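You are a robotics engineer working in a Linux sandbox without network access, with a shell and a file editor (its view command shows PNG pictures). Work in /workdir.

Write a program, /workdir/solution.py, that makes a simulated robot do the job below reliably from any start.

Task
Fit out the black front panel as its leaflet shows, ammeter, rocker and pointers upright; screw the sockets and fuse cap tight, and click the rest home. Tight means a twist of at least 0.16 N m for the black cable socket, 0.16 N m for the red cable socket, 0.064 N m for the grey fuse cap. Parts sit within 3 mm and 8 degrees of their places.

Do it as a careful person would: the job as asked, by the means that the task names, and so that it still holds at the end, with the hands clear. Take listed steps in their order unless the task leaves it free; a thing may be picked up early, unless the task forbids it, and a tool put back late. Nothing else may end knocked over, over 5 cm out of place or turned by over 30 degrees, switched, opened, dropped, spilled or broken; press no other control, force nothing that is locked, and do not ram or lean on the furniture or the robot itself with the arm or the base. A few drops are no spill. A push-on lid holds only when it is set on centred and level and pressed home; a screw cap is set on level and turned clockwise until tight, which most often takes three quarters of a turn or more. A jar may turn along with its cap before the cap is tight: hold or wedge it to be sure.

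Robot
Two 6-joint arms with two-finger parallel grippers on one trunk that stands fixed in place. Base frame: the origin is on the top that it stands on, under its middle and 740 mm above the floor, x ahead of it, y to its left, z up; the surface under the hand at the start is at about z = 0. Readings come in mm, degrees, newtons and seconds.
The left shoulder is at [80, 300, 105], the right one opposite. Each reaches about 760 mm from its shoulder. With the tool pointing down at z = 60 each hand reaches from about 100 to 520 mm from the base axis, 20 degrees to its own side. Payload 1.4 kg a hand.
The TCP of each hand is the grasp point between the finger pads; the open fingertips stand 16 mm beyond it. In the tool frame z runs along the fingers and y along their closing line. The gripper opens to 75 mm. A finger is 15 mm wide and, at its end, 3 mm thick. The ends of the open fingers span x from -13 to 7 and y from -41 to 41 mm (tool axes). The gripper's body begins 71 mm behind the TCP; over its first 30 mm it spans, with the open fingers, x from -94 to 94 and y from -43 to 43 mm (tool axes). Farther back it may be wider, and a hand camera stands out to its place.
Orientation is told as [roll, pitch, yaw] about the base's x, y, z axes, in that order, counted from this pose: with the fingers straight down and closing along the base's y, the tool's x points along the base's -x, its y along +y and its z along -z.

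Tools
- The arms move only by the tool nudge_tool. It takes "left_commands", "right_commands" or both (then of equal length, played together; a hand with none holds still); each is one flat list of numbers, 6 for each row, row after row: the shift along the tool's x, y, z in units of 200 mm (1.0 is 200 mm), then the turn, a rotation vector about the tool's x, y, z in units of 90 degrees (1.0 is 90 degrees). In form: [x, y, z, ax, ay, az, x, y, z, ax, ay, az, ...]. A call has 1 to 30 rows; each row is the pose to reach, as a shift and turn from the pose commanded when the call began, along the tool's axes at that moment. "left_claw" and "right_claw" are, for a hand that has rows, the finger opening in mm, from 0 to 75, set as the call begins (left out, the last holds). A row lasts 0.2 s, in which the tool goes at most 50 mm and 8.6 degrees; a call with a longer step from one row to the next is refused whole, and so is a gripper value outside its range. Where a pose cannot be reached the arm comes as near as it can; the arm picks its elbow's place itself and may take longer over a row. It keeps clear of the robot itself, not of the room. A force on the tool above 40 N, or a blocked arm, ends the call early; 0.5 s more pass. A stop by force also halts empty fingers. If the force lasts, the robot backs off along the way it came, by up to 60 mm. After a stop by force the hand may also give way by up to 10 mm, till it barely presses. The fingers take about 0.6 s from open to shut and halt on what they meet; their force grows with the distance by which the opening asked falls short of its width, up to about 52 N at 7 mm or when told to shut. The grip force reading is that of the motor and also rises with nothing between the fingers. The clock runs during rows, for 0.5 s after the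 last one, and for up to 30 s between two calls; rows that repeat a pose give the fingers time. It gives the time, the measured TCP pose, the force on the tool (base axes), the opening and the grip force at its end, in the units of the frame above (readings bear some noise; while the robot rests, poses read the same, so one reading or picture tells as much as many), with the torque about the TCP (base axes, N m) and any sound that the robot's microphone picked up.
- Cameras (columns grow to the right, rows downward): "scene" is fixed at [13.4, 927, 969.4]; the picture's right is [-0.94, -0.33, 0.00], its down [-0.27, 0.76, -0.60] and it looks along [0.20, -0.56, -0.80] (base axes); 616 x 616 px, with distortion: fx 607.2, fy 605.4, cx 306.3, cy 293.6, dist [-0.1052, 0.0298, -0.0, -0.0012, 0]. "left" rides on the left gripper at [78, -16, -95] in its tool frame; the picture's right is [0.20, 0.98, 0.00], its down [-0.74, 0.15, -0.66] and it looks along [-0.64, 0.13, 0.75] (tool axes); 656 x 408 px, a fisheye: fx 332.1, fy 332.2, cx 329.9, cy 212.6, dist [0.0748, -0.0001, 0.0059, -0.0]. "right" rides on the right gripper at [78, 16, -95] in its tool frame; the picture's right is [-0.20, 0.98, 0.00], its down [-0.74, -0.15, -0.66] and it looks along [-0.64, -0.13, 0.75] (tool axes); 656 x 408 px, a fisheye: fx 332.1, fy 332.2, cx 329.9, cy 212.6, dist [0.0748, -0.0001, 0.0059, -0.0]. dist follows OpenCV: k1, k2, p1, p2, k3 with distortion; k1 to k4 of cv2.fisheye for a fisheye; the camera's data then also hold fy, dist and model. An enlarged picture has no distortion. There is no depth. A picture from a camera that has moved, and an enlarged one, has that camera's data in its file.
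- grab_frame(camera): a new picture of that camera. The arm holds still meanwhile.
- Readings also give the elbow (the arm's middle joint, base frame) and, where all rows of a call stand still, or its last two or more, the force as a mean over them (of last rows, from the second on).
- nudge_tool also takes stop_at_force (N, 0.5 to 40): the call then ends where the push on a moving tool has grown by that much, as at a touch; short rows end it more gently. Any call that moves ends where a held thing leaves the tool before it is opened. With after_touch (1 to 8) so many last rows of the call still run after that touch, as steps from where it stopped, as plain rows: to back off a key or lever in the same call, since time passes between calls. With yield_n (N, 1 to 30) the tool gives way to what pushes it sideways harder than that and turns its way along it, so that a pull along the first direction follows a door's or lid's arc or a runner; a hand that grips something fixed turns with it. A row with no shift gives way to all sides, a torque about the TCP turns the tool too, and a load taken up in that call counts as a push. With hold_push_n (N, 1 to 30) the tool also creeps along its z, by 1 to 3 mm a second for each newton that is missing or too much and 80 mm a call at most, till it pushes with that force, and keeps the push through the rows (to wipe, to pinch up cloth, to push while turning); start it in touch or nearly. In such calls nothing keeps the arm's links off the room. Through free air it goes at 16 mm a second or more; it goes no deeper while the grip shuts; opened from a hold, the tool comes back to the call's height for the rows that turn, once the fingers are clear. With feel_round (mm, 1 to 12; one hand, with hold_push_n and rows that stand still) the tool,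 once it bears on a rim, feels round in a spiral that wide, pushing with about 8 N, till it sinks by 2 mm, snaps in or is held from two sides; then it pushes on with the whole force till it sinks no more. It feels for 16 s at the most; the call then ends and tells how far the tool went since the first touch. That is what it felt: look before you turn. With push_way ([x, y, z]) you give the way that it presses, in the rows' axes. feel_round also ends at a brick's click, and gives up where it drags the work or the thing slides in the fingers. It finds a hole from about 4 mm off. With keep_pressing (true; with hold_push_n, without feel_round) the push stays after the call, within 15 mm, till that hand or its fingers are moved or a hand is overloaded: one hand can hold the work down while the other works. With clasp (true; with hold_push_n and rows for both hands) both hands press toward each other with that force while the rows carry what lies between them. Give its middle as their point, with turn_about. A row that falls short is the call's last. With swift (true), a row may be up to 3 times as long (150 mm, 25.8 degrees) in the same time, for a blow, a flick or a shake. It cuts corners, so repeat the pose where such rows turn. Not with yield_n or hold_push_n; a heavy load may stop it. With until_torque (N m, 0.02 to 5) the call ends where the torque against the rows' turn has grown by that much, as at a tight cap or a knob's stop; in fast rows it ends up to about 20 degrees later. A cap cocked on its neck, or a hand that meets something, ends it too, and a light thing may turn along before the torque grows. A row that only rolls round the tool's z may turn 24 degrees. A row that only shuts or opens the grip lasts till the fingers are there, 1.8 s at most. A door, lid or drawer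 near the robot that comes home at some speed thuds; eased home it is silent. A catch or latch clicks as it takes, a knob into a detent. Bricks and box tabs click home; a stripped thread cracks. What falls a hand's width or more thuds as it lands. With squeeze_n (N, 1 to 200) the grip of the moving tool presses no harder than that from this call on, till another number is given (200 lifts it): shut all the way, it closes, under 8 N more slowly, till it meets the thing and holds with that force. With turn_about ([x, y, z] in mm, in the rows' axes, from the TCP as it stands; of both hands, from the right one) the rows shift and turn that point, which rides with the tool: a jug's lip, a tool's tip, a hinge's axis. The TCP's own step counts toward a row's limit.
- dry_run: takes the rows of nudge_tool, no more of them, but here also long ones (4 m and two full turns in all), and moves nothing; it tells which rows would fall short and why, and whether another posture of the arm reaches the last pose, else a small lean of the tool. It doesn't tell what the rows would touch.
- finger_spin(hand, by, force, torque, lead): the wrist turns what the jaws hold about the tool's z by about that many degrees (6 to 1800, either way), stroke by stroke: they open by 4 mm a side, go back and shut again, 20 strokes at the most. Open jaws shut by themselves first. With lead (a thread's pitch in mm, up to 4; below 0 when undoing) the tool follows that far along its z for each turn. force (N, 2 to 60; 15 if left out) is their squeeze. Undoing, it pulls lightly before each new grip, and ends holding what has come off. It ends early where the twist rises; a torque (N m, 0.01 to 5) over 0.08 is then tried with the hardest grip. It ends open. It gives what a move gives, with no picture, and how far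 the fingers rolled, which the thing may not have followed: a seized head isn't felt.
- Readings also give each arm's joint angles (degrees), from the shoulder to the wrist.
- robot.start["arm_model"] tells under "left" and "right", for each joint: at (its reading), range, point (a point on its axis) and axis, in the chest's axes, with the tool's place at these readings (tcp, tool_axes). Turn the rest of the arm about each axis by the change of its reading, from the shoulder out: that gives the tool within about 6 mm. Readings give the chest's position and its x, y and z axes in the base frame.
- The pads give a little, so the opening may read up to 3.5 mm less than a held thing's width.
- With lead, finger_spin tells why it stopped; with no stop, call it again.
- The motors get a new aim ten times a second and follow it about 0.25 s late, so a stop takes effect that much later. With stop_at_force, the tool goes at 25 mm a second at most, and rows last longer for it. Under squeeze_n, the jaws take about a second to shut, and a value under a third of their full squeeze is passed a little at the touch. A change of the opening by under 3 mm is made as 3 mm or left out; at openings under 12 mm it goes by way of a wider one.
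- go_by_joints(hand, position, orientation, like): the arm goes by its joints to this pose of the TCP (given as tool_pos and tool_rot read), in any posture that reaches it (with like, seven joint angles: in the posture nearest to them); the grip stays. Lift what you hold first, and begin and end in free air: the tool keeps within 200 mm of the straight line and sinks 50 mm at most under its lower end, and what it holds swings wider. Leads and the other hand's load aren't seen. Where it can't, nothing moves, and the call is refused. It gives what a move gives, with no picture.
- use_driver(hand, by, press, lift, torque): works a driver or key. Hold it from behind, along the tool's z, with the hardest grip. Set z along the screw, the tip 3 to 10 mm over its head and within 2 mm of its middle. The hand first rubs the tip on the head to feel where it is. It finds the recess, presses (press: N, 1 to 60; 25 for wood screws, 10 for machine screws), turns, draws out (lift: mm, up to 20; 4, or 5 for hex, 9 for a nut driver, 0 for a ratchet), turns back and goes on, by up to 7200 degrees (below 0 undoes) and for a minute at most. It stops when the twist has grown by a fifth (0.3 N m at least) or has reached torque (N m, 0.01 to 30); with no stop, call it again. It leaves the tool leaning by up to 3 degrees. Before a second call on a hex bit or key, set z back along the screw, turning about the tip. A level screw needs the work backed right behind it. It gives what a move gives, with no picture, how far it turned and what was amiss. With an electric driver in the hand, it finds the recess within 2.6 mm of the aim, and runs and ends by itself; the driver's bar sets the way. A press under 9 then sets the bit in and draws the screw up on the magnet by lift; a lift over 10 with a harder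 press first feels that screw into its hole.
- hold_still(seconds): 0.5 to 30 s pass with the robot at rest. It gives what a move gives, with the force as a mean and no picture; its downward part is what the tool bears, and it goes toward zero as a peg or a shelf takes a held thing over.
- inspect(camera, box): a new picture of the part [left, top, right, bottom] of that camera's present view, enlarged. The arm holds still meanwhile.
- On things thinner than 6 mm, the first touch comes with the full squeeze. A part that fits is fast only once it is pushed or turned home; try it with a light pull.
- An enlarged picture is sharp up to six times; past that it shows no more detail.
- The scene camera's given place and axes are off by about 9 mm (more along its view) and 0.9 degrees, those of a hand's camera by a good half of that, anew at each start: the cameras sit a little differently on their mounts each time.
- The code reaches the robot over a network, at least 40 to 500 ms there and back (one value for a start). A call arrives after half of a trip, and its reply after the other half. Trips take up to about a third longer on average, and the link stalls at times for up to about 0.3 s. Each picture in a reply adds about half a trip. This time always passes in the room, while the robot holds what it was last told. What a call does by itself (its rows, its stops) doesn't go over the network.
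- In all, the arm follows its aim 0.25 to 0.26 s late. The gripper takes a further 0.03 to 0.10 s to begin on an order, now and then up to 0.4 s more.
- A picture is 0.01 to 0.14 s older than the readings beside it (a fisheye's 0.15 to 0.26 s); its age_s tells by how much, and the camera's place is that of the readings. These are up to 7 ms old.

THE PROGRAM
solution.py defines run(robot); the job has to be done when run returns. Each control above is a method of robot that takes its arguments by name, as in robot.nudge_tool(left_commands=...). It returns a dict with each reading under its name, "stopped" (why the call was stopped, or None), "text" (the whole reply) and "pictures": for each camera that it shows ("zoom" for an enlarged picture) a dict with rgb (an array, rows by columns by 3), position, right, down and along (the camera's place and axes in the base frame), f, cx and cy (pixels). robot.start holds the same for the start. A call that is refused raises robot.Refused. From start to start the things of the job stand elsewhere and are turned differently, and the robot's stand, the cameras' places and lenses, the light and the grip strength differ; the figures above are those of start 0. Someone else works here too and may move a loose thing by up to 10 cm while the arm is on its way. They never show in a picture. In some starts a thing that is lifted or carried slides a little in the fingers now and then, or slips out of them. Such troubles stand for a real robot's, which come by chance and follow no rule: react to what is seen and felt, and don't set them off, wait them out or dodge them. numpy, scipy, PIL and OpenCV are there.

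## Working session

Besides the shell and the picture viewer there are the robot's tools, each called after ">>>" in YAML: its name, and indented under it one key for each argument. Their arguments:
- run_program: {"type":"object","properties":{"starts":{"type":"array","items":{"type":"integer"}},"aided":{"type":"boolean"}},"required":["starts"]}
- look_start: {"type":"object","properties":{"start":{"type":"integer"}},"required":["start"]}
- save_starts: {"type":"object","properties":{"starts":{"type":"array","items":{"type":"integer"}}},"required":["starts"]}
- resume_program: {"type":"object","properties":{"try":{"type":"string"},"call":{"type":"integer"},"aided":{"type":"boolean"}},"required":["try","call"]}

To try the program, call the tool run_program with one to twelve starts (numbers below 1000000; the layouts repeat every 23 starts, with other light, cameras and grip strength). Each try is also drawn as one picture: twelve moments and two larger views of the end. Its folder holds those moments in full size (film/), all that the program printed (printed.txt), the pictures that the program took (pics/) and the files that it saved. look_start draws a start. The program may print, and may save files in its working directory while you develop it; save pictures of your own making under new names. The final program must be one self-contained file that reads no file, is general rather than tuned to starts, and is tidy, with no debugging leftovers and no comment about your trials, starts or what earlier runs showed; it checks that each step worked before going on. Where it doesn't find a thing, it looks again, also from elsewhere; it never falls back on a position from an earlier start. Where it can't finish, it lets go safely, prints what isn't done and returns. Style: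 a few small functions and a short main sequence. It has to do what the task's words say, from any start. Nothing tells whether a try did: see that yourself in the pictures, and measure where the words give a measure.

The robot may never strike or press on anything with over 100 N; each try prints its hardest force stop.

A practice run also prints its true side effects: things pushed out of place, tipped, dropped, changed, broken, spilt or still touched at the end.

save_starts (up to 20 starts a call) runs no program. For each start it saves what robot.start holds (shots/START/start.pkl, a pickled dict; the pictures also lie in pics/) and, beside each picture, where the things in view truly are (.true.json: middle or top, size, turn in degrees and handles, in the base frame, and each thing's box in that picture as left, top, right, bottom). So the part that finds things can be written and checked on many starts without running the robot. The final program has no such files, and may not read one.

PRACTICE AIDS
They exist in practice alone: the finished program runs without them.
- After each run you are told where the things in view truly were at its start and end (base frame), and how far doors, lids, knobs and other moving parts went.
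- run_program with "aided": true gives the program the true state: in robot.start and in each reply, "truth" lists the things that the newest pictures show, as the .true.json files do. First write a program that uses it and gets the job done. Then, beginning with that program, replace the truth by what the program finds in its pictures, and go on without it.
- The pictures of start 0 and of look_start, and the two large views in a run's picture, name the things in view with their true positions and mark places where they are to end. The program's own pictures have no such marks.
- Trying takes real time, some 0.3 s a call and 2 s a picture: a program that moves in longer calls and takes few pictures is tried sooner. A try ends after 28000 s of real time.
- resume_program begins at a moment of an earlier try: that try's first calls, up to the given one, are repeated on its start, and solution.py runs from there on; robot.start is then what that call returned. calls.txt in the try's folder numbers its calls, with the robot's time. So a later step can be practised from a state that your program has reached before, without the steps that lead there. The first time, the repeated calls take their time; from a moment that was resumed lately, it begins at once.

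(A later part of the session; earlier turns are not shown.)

```bash
cd /workdir; cat dev/arm.py dev/parts.py dev/models.py; cat dev/ls.sh; cat tmp/p1.py tmp/ed.py; ls runs/034_start240
```

```text
# ---------------------------------------------------------------- the arm

# What the readings miss: joint offsets (6), sag (4), the camera's seat (6), the foot's seat (3).
USUAL_ERRORS = np.r_[np.zeros(6), 0.04, 0.04, 0.55, 0.4, np.zeros(9)]
ERROR_SPREADS = np.r_[0.01, 0.5, 0.5, 3, 3, 3, 0.04, 0.04, 0.25, 0.25,
                      6, 6, 6, 0.3, 0.3, 0.3, 2, 0.3, 0.3]
CAMERA = np.array([78, -16, -95])
CRUISE = 140
ROW = np.array([200, 200, 200, 90, 90, 90])


class Mishap(Exception):
    """A step did not go as it should."""


class Lost(Mishap):
    """A thing is nowhere to be seen."""


FAULTS = Mishap, ValueError, cv2.error  # the last two: a picture from which nothing can be reckoned


def bend(q, errors):
    return errors[:6] + np.r_[0, errors[6:10], 0] * loads(q)


def footing(errors):
    return motion([0, 0, *errors[16:], 0])


def true_tool(read, errors):
    q = joints_for(read)
    return footing(errors) @ tool_at(q + bend(q, errors))


def line(a, b, step=45.0, angle=7.5, least=0):
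    """Poses from a (left out) straight to b."""
    v = six(inv(a) @ b)
    n = int(max(norm(v[:3]) / step, norm(v[3:]) / angle, least)) + 1
    return [a @ motion(v * k / n) for k in range(1, n + 1)]


def path(stops, *steps):
    return [T for a, b in zip(stops, stops[1:]) for T in line(a, b, *steps)]


def raised(T, fence=np.inf):
    """The joint angles of a pose at cruising height, over T or as near as reach and a fence allow."""
    up = shift(z=max(CRUISE - T[2, 3], 0)) @ T
    out = np.r_[T[:2, 3] - FOOT[:2], 0]
    for share in np.linspace(0, 1, 11):
        pose = shift(*out * share * (300 / norm(out) - 1)) @ up
        q = joints_for(pose)
        if 30 < q[2] < 150 and pose[0, 3] < fence and (norm(out) > 200 or share > 0.35):
            break
    return np.clip(q, LOWEST + 5, HIGHEST - 5)


def gaze(target, distance, lean=0, side=0, spin=0):
    """A tool pose with the target in the camera's clear view, nearer or leaning more if need be."""
    for nearer, more in np.ndindex(12, 8):
        T = shift(*target) @ turn(z=heading(target - FOOT)) @ turn(y=-lean - 3 * more)
        aim = CAMERA + max(distance - 12 * nearer, 170) * np.array([-0.4, 0.1, 0.91])
        T = T @ turn(x=side) @ turn(z=spin) @ DOWN @ shift(*-aim)
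        q = joints_for(T)
        if slack_of(q) > 5 and q[1] > -48:
            return T
    return tool_at(raised(downward(target, heading(target - FOOT))))


class Arm:
    """The left arm, addressed by where its fingers truly are."""

    def __init__(self, robot):
        self.robot, self.errors, self.sightings, self.snaps = robot, USUAL_ERRORS, [], 0
        self.fence = np.inf  # the hand cruises on the near side of this x
        self.lens = robot.start["pictures"]["left"]
        self.mount = inv(read_tool(robot.start)) @ read_camera(self.lens)
        self.heed(robot.start)

    def heed(self, reply):
        self.reply, self.width = reply, reply["left_width"]
        self.read = self.sent = read_tool(reply)
        self.snaps += len(re.findall("heard:.*(?:snap|click)", reply["text"]))
        return reply

    @property
    def pose(self):
        return true_tool(self.read, self.errors)

    @property
    def aim(self):
        """Where the tool would be if nothing held it up."""
        return true_tool(self.sent, self.errors)

    @property
    def camera(self):
        return self.pose @ self.mount @ motion(self.errors[10:16])

    @property
    def stand(self):
        """The pose of the robot's stand: the readings hold true amid the work space, and the errors shift it."""
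        middle = downward((350, 300, 60), 0)
        return shift(*(true_tool(middle, self.errors) - middle)[:2, 3])

    @property
    def upper_arm(self):
        return self.stand @ links(joints_for(self.read))[1]

    def orders(self, poses):
        """The poses to ask for so that the tool truly gets to the given ones."""
        joints = [joints_for(inv(footing(self.errors)) @ T) for T in poses]
        return [tool_at(np.clip(q - bend(q, self.errors), LOWEST + 1, HIGHEST - 1)) for q in joints]

    def rows(self, orders):
        return np.ravel([six(inv(self.sent) @ T) / ROW for T in orders]).tolist()

    def follow(self, poses, touching=False, **options):
        """Runs through poses and tells whether it stopped early, as asked.

        In touch the soft arm lags behind its aim, which is then kept."""
        orders = self.orders(poses)
        while orders:
            steps = path([self.sent, *orders], 49, 8.5)
            steps, orders = steps[:30], steps[30:]
            try:
                stop = self.heed(self.robot.nudge_tool(left_commands=self.rows(steps), **options))["stopped"]
            except self.robot.Refused as refusal:
                raise Mishap(refusal) from refusal
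            if stop and "asked" in stop:
                return True
            if stop:
                raise Mishap(stop)
            if touching:
                self.sent = steps[-1]
        return False

    def slide(self, *stops, step=5, **options):
        """Goes slowly through poses, in touch with something."""
        self.follow(path([self.aim, *stops], step, 3) + [stops[-1]], True, **options)

    def grip(self, opening, **options):
        self.follow([self.aim] * 3, True, left_claw=float(min(opening, 75)), **options)

    def move(self, goal, within=np.inf, step=25):
        """Goes straight to a pose, then trims what the soft joints leave over."""
        lag = np.eye(4)
        for limit in (16, 10, 5):
            swing = abs(joints_for(goal) - joints_for(self.aim))[:3].max()
            self.follow(line(self.aim, goal, step, least=int(swing / 3)) + [goal])
            gap, lag = norm(self.pose[:3, 3] - goal[:3, 3]), inv(self.pose) @ goal @ lag
            if gap < within:
                return
            if gap > limit:
                self.sent = self.read @ lag
                raise Mishap("the hand is held up")

    def travel(self, goal, **options):
        """Goes up to cruising height, across and down to a pose."""
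        stops = [joints_for(self.aim), raised(self.aim, self.fence), raised(goal, self.fence), joints_for(goal)]
        joints = [q for a, b in zip(stops, stops[1:]) for q in np.linspace(a, b, int(abs(b - a).max() / 5) + 2)[1:]]
        self.follow([*map(tool_at, joints), goal], **options)

    def can_reach(self, opening, *poses):
        """Asks the robot about a way down through poses near its own body, where it would stop short."""
        if all(norm(T[:2, 3] - FOOT[:2]) > 230 and norm(T[:2, 3]) > 260 for T in poses):
            return True
        if abs(self.width - opening) > 3:
            self.grip(opening)
        orders = self.orders([tool_at(raised(poses[0], self.fence)), *poses])
        return not re.search("row [2-9]", self.robot.dry_run(left_commands=self.rows(orders))["text"])

    def look(self, target=None, radius=45):
        """The hand camera's whole view, or an enlarged one of a ball round the target."""
        if target is None:
            picture = self.robot.grab_frame(camera="left")["pictures"]["left"]
        else:
            point, size = apply(inv(self.camera), target), np.array(self.lens["rgb"].shape[1::-1])
            half = np.clip(self.lens["f"] * radius / norm(point), 55, 200)
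            middle = np.clip(to_pixels(self.lens, point), half, size - half)
            box = [int(v) for v in (*(middle - half), *(middle + half))]
            picture = self.robot.inspect(camera="left", box=box)["pictures"]["zoom"]
        self.read = read_camera(picture) @ inv(self.mount)
        fingers = [(FINGERS[side], self.pose @ shift(y=side * self.width / 2)) for side in FINGERS]
        return View(picture, self.camera, fingers)

    def calibrate(self, panel):
        """Fits the arm's errors to all sightings of the panel and returns the panel's pose."""
        def misfit(x):
            errors, back = x[3:], inv(upright(*x[:3], PANEL_TOP))
            mount = self.mount @ motion(errors[10:16])
            gaps = [six(inv(seen) @ back @ true_tool(read, errors) @ mount)
                    for read, seen in self.sightings]
            return np.r_[np.ravel(np.array(gaps) / (0.6, 0.6, 0.5, 0.15, 0.15, 0.15)),
                         (errors - USUAL_ERRORS) / ERROR_SPREADS]

        start = np.r_[panel[:2, 3], heading(panel[:, 0]), self.errors]
        x = least_squares(misfit, start, loss="soft_l1", ftol=1e-4).x
        self.errors = x[3:]
        return upright(*x[:3], PANEL_TOP)
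# ---------------------------------------------------------------- the parts


@dataclass(eq=False)
class Part:
    """A part's own frame has its origin under its middle, z up and x to the panel's top."""

    name: str
    shape: Shape
    seat: tuple          # its origin in the panel's frame when it is home
    travel: float        # how far it goes in from the first touch
    grip: float          # the height at which the pads take it
    widths: tuple        # across its y and x there; one width if it is round
    rests: tuple         # the tilts in which it lies still, the usual ones first
    usual: int = 1       # how many of those are usual
    mark: tuple = ()     # points that are light and points that are darker when it is upright
    lean: int = 15       # the most that the tool may lean from its axis to fit it
    slim: bool = False   # it can be swung round between the pads
    dip: float = 9.0     # how far it is tilted to find its hole
    cup: bool = False    # it goes over its seat, not into it
    twist: float = 0.0   # N m, if it is screwed in
    catch: bool = True   # it clicks when it is pressed home

    @property
    def square(self):
        return len(self.widths) > 1

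    @property
    def hue(self):
        """The vivid colour in its name, if there is one."""
        return next((hue for hue in HUES if hue in self.name), None)

    @property
    def height(self):
        return self.shape.corners[:, 2].max()

    def middle(self, pose):
        return apply(pose, self.shape.middle)

    def resting(self, x, y, yaw, tilt, floor=0.0):
        T = upright(0, 0, yaw) @ turn(*tilt) @ shift(*-self.shape.middle)
        return shift(x, y, floor - apply(T, self.shape.corners)[:, 2].min()) @ T

    def lies(self, x, y, tilt, floor):
        """The poses in which it may lie at a place with a tilt, as far as they look different."""
        symmetry = 360 if 0 < max(tilt) < 180 else 90 * len(set(self.widths)) * self.square
        return [self.resting(x, y, yaw, tilt, floor) for yaw in range(0, symmetry or 1, 15)]


def stroke(x0, x1, ys, z):
    return [(x, y, z) for x in np.linspace(x0, x1, 6) for y in ys]


def lens(colour, y):
    shape = Shape([("dark", lathe((7.9, 0), (9.8, 1), (9.8, 13.1))), (None, lathe((15.7, 13.1), (15.7, 15.2))),
                   (colour, lathe((13.8, 15.2), (13.8, 25.5), (11.3, 28.2), (3, 29.9)))], step=0.8)
    return Part(f"{colour} lens", shape, (72, y, -12.5), 12.5, 23.5, (14,), ((0, 95), (0, 0)), slim=True, dip=12)


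def knob(colour, size, top, y):
    body = 0.85 * size
    shape = Shape([("dark", lathe((size, 0), (size, 3.2))),
                   ("dark", lathe((body, 3.2), (body, 18), (0.77 * size, 20.4))),
                   (colour, lathe((top, 20.4), (top, 21.2)))],
                  [oblong(top / 2, 2.6, 21.6, top / 4 + 1)], step=0.8)
    mark = stroke(2, top / 2 - 3, [0], 21.6), stroke(2, top / 2 - 3, (-2.6, 2.6), 21.2)
    return Part(f"{colour} knob", shape, (-2, y, 3), 12, 11, (body,), ((0, 0), (0, 99), (0, 180)), mark=mark, cup=True)


def socket(name, colour, y):
    shape = Shape([("yellow", lathe((22, 0), (22, 15))), (colour, lathe((36.3, 15), (36.3, 17.1))),
                   (colour, lathe((33.4, 17.1), (33.4, 30.9))), ("yellow", lathe((16.7, 30.9), (16.7, 32.6)))],
                  [circle(11, 33.3, n=24)], step=1)
    return Part(name, shape, (-75, y, -15), 15, 24, (33.4,), ((0, 0), (0, 65), (0, 95), (0, 180)), lean=0, twist=0.16)


METER = Shape([("dark", block(44, 44, 0, 22)),
               ("pale", np.vstack([block(49, 49, 22, 34.6), block(52, 49, 23, 33.1), block(49, 52, 23, 33.1)]))],
              [oblong(45.5, 46, 34.8, -0.3), oblong(10, 46, 34.8, -18)])
KEY = shift(z=31.8) @ turn(y=5.7)
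ROCKER = Shape([("dark", block(27, 19, 0, 18)), ("dark", block(32, 24, 18, 28)),
                ("red", np.vstack([oblong(25, 17, 28), apply(KEY, oblong(25, 17, 0))]))], step=1)
FUSE = Shape([("metal", lathe((8, 0), (10, 1), (10, 9))), ("pale", lathe((9.5, 9), (9.5, 29.5))),
              ("metal", lathe((10, 29.5), (10, 37))), (None, lathe((10, 37), (8, 38)))], step=0.8)
CAP = Shape([("dark", lathe((21.6, 0), (21.6, 15.5))), ("dark", lathe((21.6, 15.5), (21.6, 19), (20, 20)))], step=0.8)

PARTS = [  # in the leaflet's order
    Part("ammeter", METER, (68, 45, -22), 22, 28, (52, 52), ((0, 0), (0, 81), (0, 180)),
         mark=(stroke(15, 21, (-18, 0, 18), 35), stroke(-21, -15, (-18, 0, 18), 35)), dip=7),
    Part("rocker", ROCKER, (2, -62, -18), 18, 23.5, (24, 32), ((0, 0), (82, 0), (90, 0), (0, 82), (0, 90), (0, 180)), 2,
         mark=(stroke(-7.5, -4.5, (-2.8, 2.8), 32.5), stroke(4.5, 7.5, (-2.8, 2.8), 31.3)), dip=11),
    lens("green", -22), lens("yellow", -64),
    socket("black socket", "dark", 60), socket("red socket", "red", -60),
    Part("fuse", FUSE, (-75, 0, -16.5), 24.5, 31, (10,), ((0, 0), (0, 90)), slim=True, dip=12, catch=False),
    Part("fuse cap", CAP, (-75, 0, 8), 14, 12, (21.6,), ((0, 0), (0, 90)), lean=0, dip=6, cup=True, twist=0.064),
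    knob("red", 36, 25.4, 54), knob("blue", 28, 19.4, -4)]
PANEL_TOP = 50.0


def panel_shape():
    dots = [(-2 + r * np.cos(a), y + r * np.sin(a)) for y, r in ((54, 22), (-4, 18))
            for a in np.radians(np.arange(-120, 121, 24))] + [(-103, 60), (-103, -60)]
    strokes = [((x - i, y - j, 0), (x + i, y + j, 0)) for x, y in dots
               for i, j in ((0.1, 0), (0, 0.1))]
    strokes += [((x, -82, 0), (x, 82, 0)) for x in (108.7, -34.8)]
    strokes += [((-28, y, 0), (102, y, 0)) for y in (88.8, -88.8)]
    outlines = [circle(20.3, 0, 72, y, 16) for y in (-22, -64)]
    return Shape([("dark", block(230, 190, -20, 0))], outlines, strokes, step=4)


def finger_shape(side):
    sections = [(16, -4.5, 7, 0, 3), (-10, -27.5, 7.3, 0.5, 7), (-33, -45, 9, 1, 11),
                (-56, -94, 11, 0, 25), (-80, -94, 11, 0, 27)]
    rings = [[(x, side * y, z) for x in s[:2] for y in s[2:]] for z, *s in sections]
    return Shape([("dark", np.array(a + b, float)) for a, b in zip(rings, rings[1:])])


PANEL = panel_shape()
# The panel with its base, clamps, shafts and fuse holder, and the rack beside it, in the panel's frame.
FIXTURE = Shape([(None, points) for points in (
    block(230, 190, -20, 0), block(262, 231, -50, -40), block(141, 37, -50, -36, y=-170),
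    block(8, 8, 0, 16, -2, 54), block(8, 8, 0, 15, -2, -4), block(16, 16, 0, 8, -75),
    *(block(21, 22, -40, 5, x, y) for x in (-95, 95) for y in (-101, 101)))], step=50)
# The left arm's foot and the trunk, in the base frame.
STAND = Shape([(None, block(74, 204, 0, 5, 60, 300)), (None, lathe((70, 0), (70, 130)) + FOOT * (1, 1, 0)),
               (None, lathe((120, 0), (120, 400)))], step=50)
SHOULDER = Shape([(None, lathe((120, 60), (120, 170)) + FOOT * (1, 1, 0))], step=50)
UPPER_ARM = Shape([(None, block(66, 66, 0, 264))], step=50)
HOLE = Shape([(None, lathe((22, 0), (22, 1)))], step=50)
FINGERS = {side: finger_shape(side) for side in (1, -1)}
#!/bin/bash
# condensed log: run from [to]
W=600 /workdir/dev/lg.sh "$@" | python3 -c "
import sys,re
n='';out=[]
for l in sys.stdin:
    l=l.strip()
    if l.startswith('#'):
        n=l.split()[0];m=re.search(r' w [\d.]+ [\d.]+ (.+)',l)
        if m: out.append(n+'!'+re.sub(r'; the commanded pose is now the measured one|\(left hand\)|stopped in ','',m.group(1))[:${X:-110}])
        elif 'dry_run' in l and 'every row' not in l: out.append('dry!')
        continue
    if l.startswith(('guess','plan direct','local','above','dipped','dragged','righted','grasp off')) and not ${A:-0}: continue
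    l=re.sub(r'(\d\.\d)\d(?=[ \]])',r'\1',l) if '[' in l and not l.startswith(('measure','in hand','seen','at')) else l
    if l.startswith('measure'): l=re.sub(r'[()\[\]]','',l.split('[',1)[1])[:${M:-32}]
    if l.startswith('at '): l=re.sub(r'(\d+)\.\d+(?=[ \]].*low)',r'\1',l).replace('tilt','t').replace('yaw','y')
    if l.startswith('====='): out.append('\n'+n+' '+l)
    else: out.append(l.replace('[ ','[').replace(' ]',']'))
print(' | '.join(out))"
exec(open('/workdir/dev/u2.py').read())
note=lambda *a:None
class FA:
    errors=USUAL_ERRORS
    stand=np.eye(4)
    def can_reach(s,T,*a):
        return True
        d=T[:3,3]-FOOT;rel=abs(wrap(heading(-T[:,0])-heading(d)));tilt=np.degrees(np.arcsin(-T[2,0]));r=norm(d[:2])
        tab={0:[180,180,150,110,100,110,110,120],-10:[150,150,130,100,100,100,110,120],-20:[130,130,120,100,90,100,110,120],-30:[110,110,110,110,90,90,100,110],-40:[90,90,100,100,100,90,90,110]}
        if -80<wrap(heading(-T[:,0])-heading(d))<-25: r+=20
        return r>=tab[int(np.clip(round(tilt/10),-4,0)*10)][min(int(round(rel/15)),7)]-5
PAN=pickle.load(open('/workdir/tmp/pan.pkl','rb'))
def setup(k):
    b=Bench(FA(),upright(*PAN[k],0,50));t=LAY[k].get('panel leaflet');b.leaflet=upright(*t['centre'][:2],t['yaw']+90)@shift(-92) if t else b.panel@shift(154,52,-50)
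    for p in [p for p in PARTS if NAMES[p.name] in LAY[k]]:
        t=LAY[k][NAMES[p.name]];tilt=(0,0) if t['tilt']<20 else ((0,95) if 'lens' in p.name else (82,0))
        b.places[p]=p.resting(*t['centre'][:2],t['yaw']+(0 if 'lens' in p.name else 90),tilt)
    return b
def way(b,p):
    steps=''
    for i in range(5):
        pl=Plan(b,p)
        try: g=pl.choose(b.places[p],0)
        except Mishap: return steps+'X'
        steps+=f'{np.degrees(np.arcsin(-g.tool[2,0])):.0f}({g.cost:.0f})'
        steps+='e'*int(abs(g.held[1,2])>.7);on=pl.onward(g.held); st=pl.stopover(g.held) if on>15 else (np.inf,)
        if on<st[0]: return steps+('F' if pl.askew(g.held) else '')+(f'[{on:.0f}]' if on>10 else '')
        b.places[p]=st[2];steps+=f'>{np.degrees(np.arcsin(-st[1][2,0])):.0f}>'
    return steps+'?'
if __name__=='__main__':
  for k in map(int,sys.argv[1:]):
    b=setup(k);t0=time.time();out=[]
    for p in [p for p in PARTS if NAMES[p.name] in LAY[k]]:
        out.append(p.name[:3]+':'+way(b,p));b.loose.remove(p);del b.places[p]
    print(k,round(time.time()-t0),' '.join(out),flush=True)
def sub(f,a,b,n=1):
    s=open(f).read(); assert a in s,(f,a[:50]); open(f,'w').write(s.replace(a,b,n))
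def between(f,a,b,new):
    s=open(f).read(); i=s.index(a); j=s.index(b,i) if b else len(s); open(f,'w').write(s[:i]+new+s[j:])
A,B,P,J,V='dev/arm.py dev/bench.py dev/plan.py dev/job.py dev/vis.py'.split()
calls.pkl
calls.txt
film
film.png
log.txt
pics
printed.txt
recs.pkl
s036_ammeter.png
s038_ammeter.png
s044_ammeter.png
s047_ammeter.png
s069_ammeter.png
s071_rocker.png
s073_rocker.png
s078_rocker.png
s088_rocker.png
s090_rocker.png
s095_rocker.png
s098_rocker.png
s118_rocker.png
s120_greenlens.png
s122_greenlens.png
s130_greenlens.png
s142_greenlens.png
s146_greenlens.png
s152_greenlens.png
s161_greenlens.png
s164_greenlens.png
s183_yellowlens.png
s185_yellowlens.png
s192_yellowlens.png
s195_yellowlens.png
s201_yellowlens.png
s212_yellowlens.png
s216_yellowlens.png
s223_yellowlens.png
s232_yellowlens.png
s242_yellowlens.png
s246_yellowlens.png
s251_yellowlens.png
s254_yellowlens.png
s273_blacksocket.png
s275_blacksocket.png
s280_blacksocket.png
s282_blacksocket.png
s358_redsocket.png
s362_redsocket.png
s391_redsocket.png
s395_redsocket.png
s400_redsocket.png
s402_redsocket.png
s571_fuse.png
s574_fuse.png
s577_fuse.png
s580_fuse.png
s583_fuse.png
s586_fuse.png
s589_fuse.png
s639_fuse.png
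s642_fuse.png
s645_fuse.png
s648_fuse.png
s651_fuse.png
s654_fuse.png
s657_fuse.png
s761_fuse.png
s764_fuse.png
s767_fuse.png
s770_fuse.png
s773_fuse.png
s776_fuse.png
s780_fusecap.png
s784_fusecap.png
s789_fusecap.png
s792_fusecap.png
s802_fusecap.png
s813_fusecap.png
s869_redknob.png
s871_redknob.png
s876_redknob.png
s879_redknob.png
s896_redknob.png
s899_blueknob.png
s903_blueknob.png
s908_blueknob.png
s911_blueknob.png
s936_blueknob.png
solution.py
state034.pkl
state069.pkl
state118.pkl
state180.pkl
state270.pkl
state354.pkl
state472.pkl
state777.pkl
state865.pkl
state896.pkl
```

```bash
cd /workdir; grep -n "=====" runs/034_start240/log.txt; awk '/===== fuse$/,/===== fuse cap/' runs/034_start240/log.txt | grep -v '^#' | cut -c1-220 | head -60; cat dev/tail.py dev/e12.py
```

```text
55:[  169] ===== ammeter
110:[  309] ===== rocker
186:[  444] ===== green lens
276:[  624] ===== yellow lens
408:[  886] ===== black socket
519:[ 1085] ===== red socket
679:[ 1363] ===== fuse
1190:[ 2306] ===== fuse cap
1311:[ 2576] ===== red knob
1360:[ 2676] ===== blue knob
[ 1363] ===== fuse
[ 1368] #473 nudge_ 30 {'left_claw': 75} t 927.5 [513.5, 153.1, 134.3] F [-2.2, 1.4, -1.1] Tz 0.02 w 74.8 0.1 
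[ 1370] #474 inspect
[ 1371] measure fuse [('fuse', 0.12), ('fuse cap', 0.05), ('fuse', 0.04)]
[ 1371] guess fuse 0.15 [360.67 186.03  19.  ] 1.0 0.0
[ 1376] #475 nudge_ 30 {'left_claw': 75} t 934.7 [366.7, 168.0, 138.3] F [3.0, -1.6, 0.6] Tz -0.04 w 74.8 0.0 
[ 1378] #476 nudge_ 10 {'left_claw': 75} t 937.3 [365.8, 167.2, 136.6] F [1.4, 0.0, 1.4] Tz -0.03 w 74.8 0.1 
[ 1379] #477 inspect
[ 1379] measure fuse []
[ 1379] guess fuse 0.15 [417.78 183.97  19.  ] 1.0 0.0
[ 1381] #478 nudge_ 6 {'left_claw': 75} t 939.5 [417.6, 165.6, 139.3] F [-0.7, -0.2, -0.6] Tz 0.0 w 74.8 0.1 
[ 1383] #479 inspect
[ 1383] measure fuse []
[ 1387] #480 nudge_ 22 {'left_claw': 0} t 944.7 [153.4, 167.3, 158.6] F [1.0, -1.0, 0.6] Tz 0.0 w 0.0 36.8 
[ 1389] #481 grab_frame
[ 1391] #482 nudge_ 11 {'left_claw': 0} t 947.7 [274.4, 76.6, 204.9] F [-1.9, 0.6, -0.7] Tz 0.0 w 0.0 37.5 
[ 1393] #483 grab_frame
[ 1396] #484 nudge_ 9 {'left_claw': 0} t 950.4 [393.8, 186.5, 201.2] F [-1.2, 0.3, -1.2] Tz -0.02 w 0.0 37.3 
[ 1398] #485 grab_frame
[ 1400] #486 nudge_ 10 {'left_claw': 0} t 953.2 [346.7, 148.7, 171.7] F [1.4, 0.3, 1.2] Tz -0.02 w 0.0 37.4 
[ 1402] #487 grab_frame
[ 1405] #488 nudge_ 19 {'left_claw': 0} t 957.8 [258.0, 369.6, 195.5] F [1.8, 0.3, 1.5] Tz -0.04 w 0.0 37.4 
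[ 1407] #489 grab_frame
[ 1411] #490 nudge_ 20 {'left_claw': 0} t 962.6 [342.6, 426.8, 174.4] F [-2.1, -0.7, -0.6] Tz 0.04 w 0.0 37.2 
[ 1413] #491 grab_frame
[ 1415] #492 nudge_ 11 {'left_claw': 0} t 965.6 [310.1, 508.3, 205.6] F [0.2, -0.7, -0.7] Tz 0.02 w 0.0 37.5 
[ 1417] #493 grab_frame
[ 1420] #494 nudge_ 11 {'left_claw': 0} t 968.7 [153.0, 454.4, 162.1] F [0.2, -0.2, -0.1] Tz -0.03 w 0.0 36.8 
[ 1422] #495 grab_frame
[ 1426] #496 nudge_ 22 {'left_claw': 0} t 973.9 [167.1, 280.4, 152.0] F [0.6, 1.7, 0.8] Tz -0.05 w 0.0 37.4 
[ 1429] #497 grab_frame
[ 1431] leaflet [153.  45. -50.   0.   0.   2.]
[ 1435] guess blue knob 0.63 [212.3  176.17  10.6 ] 1.0 -172.4
[ 1435] guess red knob 0.63 [156.5  512.82  10.6 ] 1.0 108.97
[ 1435] guess fuse cap 0.33 [142.38 443.72  10.  ] 1.0 0.0
[ 1435] guess fuse 0.28 [509.42 535.87   5.  ] 0.0 90.0
[ 1443] #498 nudge_ 22 {'left_claw': 75} t 985.6 [506.0, 512.7, 122.2] F [3.2, 1.0, 1.1] Tz -0.05 w 74.8 0.2 
[ 1445] #499 inspect
[ 1445] measure fuse [('fuse', 0.18), ('fuse', 0.07), ('fuse cap', 0.05)]
[ 1445] guess fuse 0.28 [403.78 112.95   5.  ] 0.0 0.0
[ 1448] #500 nudge_ 16 {'left_claw': 75} t 989.9 [392.1, 100.6, 119.2] F [1.4, -0.6, 1.2] Tz 0.02 w 74.8 0.1 
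[ 1450] #501 inspect
[ 1450] measure fuse [('fuse', 0.19), ('fuse', 0.07)]
[ 1450] guess fuse 0.27 [337.23 182.81   5.  ] 0.0 0.0
[ 1452] #502 nudge_ 10 {'left_claw': 75} t 993.0 [330.7, 165.7, 121.6] F [1.9, -1.2, 0.7] Tz 0.02 w 74.8 0.1 
[ 1454] #503 inspect
[ 1454] measure fuse [('fuse', 0.29)]
[ 1454] guess fuse 0.26 [370.14 187.08   5.  ] 0.0 0.0
[ 1456] #504 nudge_ 6 {'left_claw': 75} t 995.6 [363.1, 170.5, 121.9] F [0.7, -0.6, 1.2] Tz -0.02 w 74.8 0.0 
[ 1458] #505 inspect
[ 1458] measure fuse [('fuse', 0.29)]
[ 1458] guess fuse 0.26 [ -9.17 366.15   5.  ] 0.0 -45.0
[ 1459] #506 dry_run left hand would fall short: row 1, 2 (row 1: the arm would meet the robot's body; short by 313.0 mm and 64.0 degrees; another posture of the arm reach
[ 1464] #507 nudge_ 30 {'left_claw': 75} t 1003.1 [-70.9, 490.8, 148.8] F [-1.0, 2.2, 1.1] Tz 0.09 w 74.8 0.0 
[ 1467] #508 nudge_ 6 {'left_claw': 75} t 1004.9 [-63.8, 427.2, 147.3] F [-1.3, 0.6, -1.0] Tz -0.04 w 74.8 0.0 
[ 1468] #509 inspect
[ 1468] measure fuse []
[ 1468] guess fuse 0.24 [187.11 630.1    5.  ] 0.0 0.0
[ 1473] #510 nudge_ 24 {'left_claw': 75} t 1010.7 [207.9, 631.5, 128.2] F [-1.1, -1.9, -0.9] Tz -0.03 w 74.8 0.1 
[ 1474] #511 inspect
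import pickle, time
np.set_printoptions(precision=2, suppress=True, linewidth=200)
LOG = open('log.txt', 'w'); RECS = []; CALLS = []; T0 = time.time()
def note(*a):
    print(f'[{time.time()-T0:5.0f}]', *[round(float(x), 2) if isinstance(x, (float, np.floating)) else x for x in a], file=LOG, flush=True)
def extra(r): return ' / '.join(l for l in r['text'].split('\n') if l and not l.startswith(('left_', 'right_', 'chest', 'clock', 'left joints allow', 'right joints allow')))
class Spy:
    def __init__(s, robot): s.robot = robot; s.start = robot.start; s.Refused = robot.Refused; s.n = 0
    def __getattr__(s, name):
        def f(**k):
            r = getattr(s.robot, name)(**k); s.n += 1
            CALLS.append((s.n, name, k, {a: b for a, b in r.items() if a != 'pictures'})); pickle.dump(CALLS, open('calls.pkl', 'wb'))
            o = {a: b for a, b in k.items() if a not in ('left_commands', 'camera', 'hand')}
            if name in ('inspect', 'grab_frame'): note(f'#{s.n}', name)
            elif name == 'dry_run': note(f'#{s.n}', name, r['text'][:150])
            else: note(f'#{s.n}', name[:6], len(k.get('left_commands', [])) // 6, o or '', 't', r['clock'], r['left_tool_pos'], 'F', r['left_ft_force'], 'Tz', r['left_torque'][2], 'w', r['left_width'], r['left_grip_force'], extra(r))
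            return r
        return f
_look = Arm.look
def look(self, *a, **k):
    v = _look(self, *a, **k)
    RECS.append(dict(n=self.robot.n, lens={k: x for k, x in v.lens.items() if k != 'rgb'}, camera=v.camera, pose=self.pose, read=self.read, width=self.width, errors=self.errors, tag=getattr(self, 'tag', '')))
    pickle.dump(RECS, open('recs.pkl', 'wb'))
    return v
Arm.look = look
def truths(robot):
    t = robot.start['truth']
    if isinstance(t, dict): t = [x for v in t.values() for x in (v['things'] if isinstance(v, dict) else v)]
    return {x['name']: x for x in t}
SHOWN = [0]
def show(view, shape, pose, part, more=()):
    im = view.lens['rgb']; u = view.pixels(apply(pose, shape.corners)); c = (u.min(0) + u.max(0)) / 2
    h = max(np.ptp(u, axis=0).max() * 0.85, 30); s = 150 / h
    M = np.array([[s, 0, 150 - s * c[0]], [0, s, 150 - s * c[1]]])
    im = cv2.warpAffine(im, M, (300, 300), flags=cv2.INTER_CUBIC)
    for sh, T in [(shape, pose), *more]:
        for p in view.edges(sh, T)[1]: cv2.circle(im, tuple(np.round((M[:, :2] @ p + M[:, 2]) * 16).astype(int)), 10, (255, 0, 255), -1, cv2.LINE_AA, 4)
    SHOWN[0] += 1
    cv2.imwrite(f"s{RECS[-1]['n']:03d}_{part.name.replace(' ', '')}.png", np.ascontiguousarray(im[..., ::-1]))
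_check = Fitting.check
def check(self, *a):
    prior = self.held; _check(self, *a); RECS[-1].update(prior=prior, held=self.held, part=self.part.name); pickle.dump(RECS, open('recs.pkl', 'wb'))
Fitting.check = check
def keep(bench, **more):
    ix = PARTS.index
    pickle.dump(dict(panel=bench.panel, errors=bench.arm.errors, sightings=bench.arm.sightings, loose=[ix(p) for p in bench.loose],
                     places={ix(p): T for p, T in bench.places.items()}, clutter=bench.things, leaflet=bench.leaflet, guesses=[(a, ix(p), T) for a, p, T in bench.guesses], **more), open(f'state{bench.arm.robot.n:03d}.pkl', 'wb'))
def restore(robot, blob):
    import base64
    d = pickle.loads(base64.b64decode(blob)); arm = Arm.__new__(Arm)
    arm.snaps = 0; arm.robot, arm.errors, arm.sightings = robot, d['errors'], d['sightings']; arm.heed(robot.start)
    arm.lens = robot.grab_frame(camera='left')['pictures']['left']; arm.mount = inv(arm.read) @ read_camera(arm.lens)
    bench = Bench(arm, d['panel']); bench.loose = [PARTS[i] for i in d['loose']]
    bench.places = {PARTS[i]: T for i, T in d['places'].items()}; bench.things = d['clutter']; bench.more = d; bench.leaflet = d['leaflet']; arm.snaps = 0
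    bench.guesses = [(a, PARTS[i], T) for a, i, T in d.get('guesses', [])]
    return bench
import traceback
def job(bench, parts):
    for part in parts:
        note('=====', part.name); keep(bench); w = Fitting(bench, part)
        try:
            ok = w.complete()
            note('DONE' if ok else 'FAILED', part.name, w.misses)
            if ok and part.mark: w.sits()
        except Exception: note('CRASH', traceback.format_exc()[-700:].replace('\n', ' ')); ok = False; bench.arm.grip(60)
        if not ok: bench.loose.remove(part)
def run(robot):
    robot = Spy(robot); arm = Arm(robot)
    panel = find_panel(arm); note('PANEL', six(panel), arm.errors)
    bench = Bench(arm, panel); bench.survey(); keep(bench)
    job(bench, list(PARTS))
    arm.travel(downward(FOOT + (240, 0, 70), 0), left_claw=75)
```

View /workdir/runs/034_start240/s571_fuse.png

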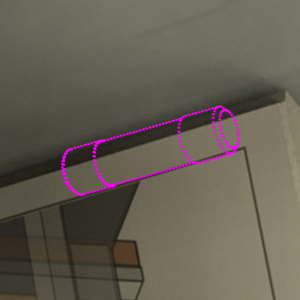

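```bash
cd /workdir; awk '/===== fuse$/,/===== fuse cap/' runs/034_start240/log.txt | grep -v '\] #' | cut -c9-160 | sed -n '25,200p' | awk '{printf "%s | ", $0} END {print ""}' | sed 's/  */ /g; s/guess fuse/g/g; s/measure fuse/m/g' | cut -c1-7000; grep -n guess runs/034_start240/log.txt | head -14; cat dev/q7.py | head -40; cat dev/q13.py | head -40
```

```text
g 0.22 [537.01 132.92 19. ] 1.0 0.0 | m [('fuse', 0.2), ('fuse', 0.12), ('fuse cap', 0.07)] | g 0.22 [296.06 136.25 5. ] 0.0 -90.0 | m [('fuse', 0.16)] | g 0.2 [517.3 157.68 5. ] 0.0 -90.0 | m [('fuse', 0.17), ('fuse', 0.1), ('fuse cap', 0.04)] | g 0.2 [419.54 155.01 5. ] 0.0 0.0 | leaflet [153. 45. -50. 0. 0. 2.] | guess blue knob 0.62 [211.9 176.29 10.6 ] 1.0 -173.25 | guess red knob 0.53 [155.94 514.38 10.6 ] 1.0 109.96 | g cap 0.4 [142.14 444.12 10. ] 1.0 0.0 | g 0.28 [-10.69 347.12 5. ] 0.0 150.0 | m [] | g 0.27 [463.77 265.63 55. ] 0.0 -90.0 | m [('fuse', 0.23)] | g 0.27 [507.57 538.75 5. ] 0.0 90.0 | m [('fuse', 0.19), ('fuse', 0.12), ('fuse cap', 0.06)] | g 0.25 [343.85 182.11 5. ] 0.0 0.0 | m [('fuse', 0.25), ('fuse', 0.1)] | g 0.24 [294.68 140.26 5. ] 0.0 -105.0 | m [] | g 0.23 [380.99 184.42 5. ] 0.0 0.0 | m [('fuse', 0.28)] | g 0.21 [516.67 159.16 5. ] 0.0 -90.0 | m [('fuse', 0.17), ('fuse', 0.06), ('fuse cap', 0.04)] | g 0.2 [508.81 472.05 5. ] 0.0 -90.0 | m [('fuse', 0.16), ('fuse', 0.06), ('fuse cap', 0.04)] | g 0.19 [550.33 133.65 5. ] 0.0 0.0 | m [('fuse', 0.17), ('fuse', 0.17), ('fuse cap', 0.07)] | g 0.19 [407.5 187.35 5. ] 0.0 0.0 | m [('fuse', 0.25)] | g 0.19 [524.74 -77.78 5. ] 0.0 -90.0 | m [('fuse', 0.23), ('fuse', 0.07), ('fuse cap', 0.06)] | at [ 161.57 -400.16 -44.91] low -0.04 tilt 0.01 yaw -94.47 0.28 | MISHAP there is no room to take it | m [('fuse', 0.24), ('fuse cap', 0.09), ('fuse',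 0.07)] | at [ 161.85 -410.55 -44.91] low 0.01 tilt 0.0 yaw -95.24 0.32 | MISHAP there is no room to take it | m [('fuse', 0.22), ('fuse', 0.09), ('fuse cap', 0.08)] | at [ 161.34 -420.83 -45.11] low -0.15 tilt 0.0 yaw -95.4 0.29 | MISHAP there is no room to take it | m [('fuse', 0.22), ('fuse cap', 0.12), ('fuse', 0.1)] | at [ 164.72 -426.31 -45.15] low -0.18 tilt 0.0 yaw -105.83 0.28 | MISHAP there is no room to take it | m [('fuse', 0.22), ('fuse cap', 0.14), ('fuse', 0.1)] | at [ 161.55 -433.97 -45.18] low -0.2 tilt 0.0 yaw -100.19 0.28 | MISHAP there is no room to take it | m [('fuse', 0.21), ('fuse cap', 0.12), ('fuse', 0.1)] | at [ 190.45 -432.58 -44.99] low -0.09 tilt 0.01 yaw -26.17 0.37 | MISHAP there is no room to take it | m [('fuse', 0.23), ('fuse cap', 0.11), ('fuse', 0.11)] | at [ 214.88 -444.27 -44.9 ] low -0.08 tilt 0.01 yaw -29.02 0.32 | MISHAP there is no room to take it | m [('fuse', 0.2), ('fuse cap', 0.14), ('fuse', 0.12)] | g 0.18 [558.45 -48.99 5. ] 0.0 0.0 | m [('fuse', 0.17), ('fuse', 0.1), ('fuse cap', 0.04)] | g 0.18 [371.34 113.58 5. ] 0.0 0.0 | m [('fuse', 0.13), ('fuse', 0.06)] | g 0.18 [414.53 113.68 5. ] 0.0 0.0 | m [('fuse', 0.21), ('fuse', 0.09)] | g 0.18 [440.64 316.44 69. ] 1.0 0.0 | leaflet [153. 45. -50. 0. 0. 2.] | guess red knob 0.63 [155.42 514.3 10.6 ] 1.0 111.87 | guess blue knob 0.61 [212.37 176.11 10.6 ] 1.0 -175.52 | g cap 0.33 [142.11 444.14 10. ] 1.0 0.0 | g 0.29 [509.25 538.32 5. ] 0.0 90.0 | m [('fuse', 0.19), ('fuse', 0.05), ('fuse cap', 0.04)] | g 0.28 [403.77 112.94 5. ] 0.0 0.0 | m [('fuse', 0.19), ('fuse', 0.08)] | g 0.27 [341.28 182.32 5. ] 0.0 0.0 | m [('fuse', 0.29)] | g 0.26 [ -8.29 364.99 5. ] 0.0 135.0 | m [] | g 0.24 [187.37 631.76 5. ] 0.0 180.0 | m [('fuse', 0.18), ('fuse', 0.13), ('fuse cap', 0.05)] | g 0.22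 [511.74 455.87 5. ] 0.0 90.0 | m [('fuse', 0.15), ('fuse', 0.06), ('fuse cap', 0.05)] | g 0.22 [537.37 132.63 19. ] 1.0 0.0 | m [('fuse', 0.2), ('fuse', 0.12), ('fuse cap', 0.07)] | g 0.21 [295.62 140.81 5. ] 0.0 -90.0 | m [] | g 0.21 [391.4 187.4 5. ] 0.0 0.0 | m [('fuse', 0.24)] | g 0.2 [524.66 -81.78 5. ] 0.0 -90.0 | m [('fuse', 0.23), ('fuse cap', 0.07), ('fuse', 0.07)] | at [ 161.97 -401.17 -45. ] low 0.0 tilt -0.0 yaw 150.84 0.32 | MISHAP there is no room to take it | m [('fuse', 0.23), ('fuse cap', 0.09), ('fuse', 0.07)] | at [ 164.84 -410.24 -44.84] low 0.07 tilt 0.0 yaw -90.31 0.33 | MISHAP there is no room to take it | m [('fuse', 0.22), ('fuse', 0.1), ('fuse cap', 0.08)] | at [ 161.41 -420.61 -44.99] low -0.09 tilt 0.01 yaw -95.1 0.29 | MISHAP there is no room to take it | m [('fuse', 0.22), ('fuse cap', 0.11), ('fuse', 0.1)] | at [ 161.6 -426.47 -45.2 ] low -0.21 tilt -0.0 yaw 133.67 0.3 | MISHAP there is no room to take it | m [('fuse', 0.22), ('fuse cap', 0.13), ('fuse', 0.11)] | at [ 162.02 -432.61 -45.16] low -0.19 tilt -0.0 yaw 113.61 0.32 | MISHAP there is no room to take it | m [('fuse', 0.22), ('fuse cap', 0.13), ('fuse', 0.1)] | at [ 190.91 -432.85 -44.9 ] low -0.03 tilt 0.01 yaw -26.18 0.39 | MISHAP there is no room to take it | m [('fuse', 0.23), ('fuse cap', 0.12), ('fuse', 0.1)] | at [ 214.27 -444.1 -44.91] low -0.07 tilt 0.01 yaw -29.09 0.33 | MISHAP there is no room to take it | m [('fuse', 0.2), ('fuse cap', 0.14), ('fuse', 0.11)] | g 0.19 [516.87 154.82 5. ] 0.0 -90.0 | m [('fuse', 0.18), ('fuse', 0.18), ('fuse cap', 0.06)] | g 0.19 [554.34 -54.08 5. ] 0.0 0.0 | m [('fuse', 0.15), ('fuse', 0.13), ('fuse cap', 0.04)] | g 0.17 [354.12 113.6 5. ] 0.0 0.0 | m [('fuse', 0.13), ('fuse', 0.07)] | g 0.14 [366.34 179.44 19. ] 1.0 0.0 | leaflet [153.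 45. -50. 0. 0. 2.] | guess red knob 0.63 [155.94 514.09 10.6 ] 1.0 112.51 | guess blue knob 0.63 [211.84 175.38 10.6 ] 1.0 -173.31 | g cap 0.32 [142.11 444.09 10. ] 1.0 0.0 | g 0.29 [406.42 113.27 5. ] 0.0 0.0 | m [('fuse', 0.19), ('fuse', 0.06)] | g 0.28 [510.78 534.49 5. ] 0.0 90.0 | m [('fuse', 0.2), ('fuse', 0.05), ('fuse cap', 0.04)] | g 0.27 [341.18 182.51 5. ] 0.0 0.0 | m [('fuse', 0.27), ('fuse', 0.11)] | g 0.27 [ -7.42 363.96 5. ] 0.0 -45.0 | m [] | g 0.25 [368.09 187.49 5. ] 0.0 0.0 | m [('fuse', 0.28)] | g 0.24 [508.88 500.01 5. ] 0.0 90.0 | m [('fuse', 0.17), ('fuse', 0.05), ('fuse cap', 0.03)] | g 0.23 [507.83 443.18 5. ] 0.0 -90.0 | m [('fuse', 0.18), ('fuse', 0.06), ('fuse cap', 0.05)] | g 0.22 [518.79 163.17 5. ] 0.0 -90.0 | m [('fuse', 0.19), ('fuse', 0.11), ('fuse cap', 0.05)] | g 0.22 [295.5 135.34 5. ] 0.0 -90.0 | m [('fuse', 0.16)] | g 0.22 [537.01 132.91 19. ] 1.0 0.0 | m [('fuse', 0.2), ('fuse', 0.11), ('fuse cap', 0.07)] | g 0.2 [356.54 113.68 5. ] 0.0 0.0 | leaflet [153. 45. -50. 0. 0. 2.] | guess red knob 0.63 [156.53 515.09 10.6 ] 1.0 112.22 | guess blue knob 0.62 [212.04 176.3 10.6 ] 1.0 -174.26 | g cap 0.39 [142.12 444.13 10. ] 1.0 0.0 | g 0.28 [ -4.11 343.74 5. ] 0.0 150.0 | m [] | g 0.26 [510.37 535.84 5. ] 0.0 90.0 | m [('fuse', 0.18), ('fuse', 0.07), ('fuse cap', 0.05)] | g 0.26 [341.8 181.79 5. ] 0.0 0.0 | m [('fuse', 0.27), ('fuse', 0.13)] | g 0.24 [367.34 186.67 5. ] 0.0 0.0 | m [('fuse', 0.28)] | g 0.23 [518. 169.58 5. ] 0.0 90.0 | m [('fuse', 0.17), ('fuse', 0.07), ('fuse cap', 0.04)] | g 0.23 [295.69 134.62 5. ] 0.0 -90.0 | m [('fuse', 0.17), ('fuse', 0.13)] | g 0.22 [510.48 478.27 5. ] 0.0 90.0 | m [('fuse', 0.17), ('fuse', 0.07), ('fuse cap', 0.04)] | g 0.2 [511.28 449.29 5. ] 0.0 90.0 | m [('fuse', 0.19), ('fuse', 0.07), ('fuse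 cap', 0.04)] | g 0.19 [552.78 -54.07 5. ] 0.0 0.0 | m [('fuse', 0.19), ('fuse', 0.09), ('fuse cap', 0.03)] | g 0.19 [361.79 113.36 5. ] 0.0 0.0 | m [('fuse', 
45:[  169] guess red knob 0.63 [155.87 514.09  10.6 ] 1.0 112.62
46:[  169] guess blue knob 0.62 [212.39 176.12  10.6 ] 1.0 -172.99
47:[  169] guess black socket 0.6 [352.7  495.98  16.3 ] 1.0 0.0
48:[  169] guess rocker 0.55 [462.38  92.31  11.71] 0.14 -60.0
49:[  169] guess red socket 0.47 [87.67 88.96 16.3 ] 1.0 0.0
50:[  169] guess green lens 0.46 [584.95  83.15   7.84] -0.09 15.0
51:[  169] guess ammeter 0.43 [432.73 461.96  17.3 ] 1.0 -135.0
52:[  169] guess fuse cap 0.32 [142.11 444.11  10.  ] 1.0 0.0
53:[  169] guess yellow lens 0.28 [370.5  174.74   7.84] -0.09 150.0
54:[  169] guess fuse 0.21 [537.01 132.92  19.  ] 1.0 0.0
540:[ 1109] guess red socket 0.24 [353.99 494.49  16.3 ] 1.0 0.0
563:[ 1180] guess blue knob 0.63 [212.35 176.06  10.6 ] 1.0 -173.9
564:[ 1180] guess red knob 0.62 [157.21 514.39  10.6 ] 1.0 112.32
565:[ 1180] guess red socket 0.48 [128.3   54.09  16.3 ] 1.0 0.0cat: dev/q7.py: No such file or directory
cat: dev/q13.py: No such file or directory
```

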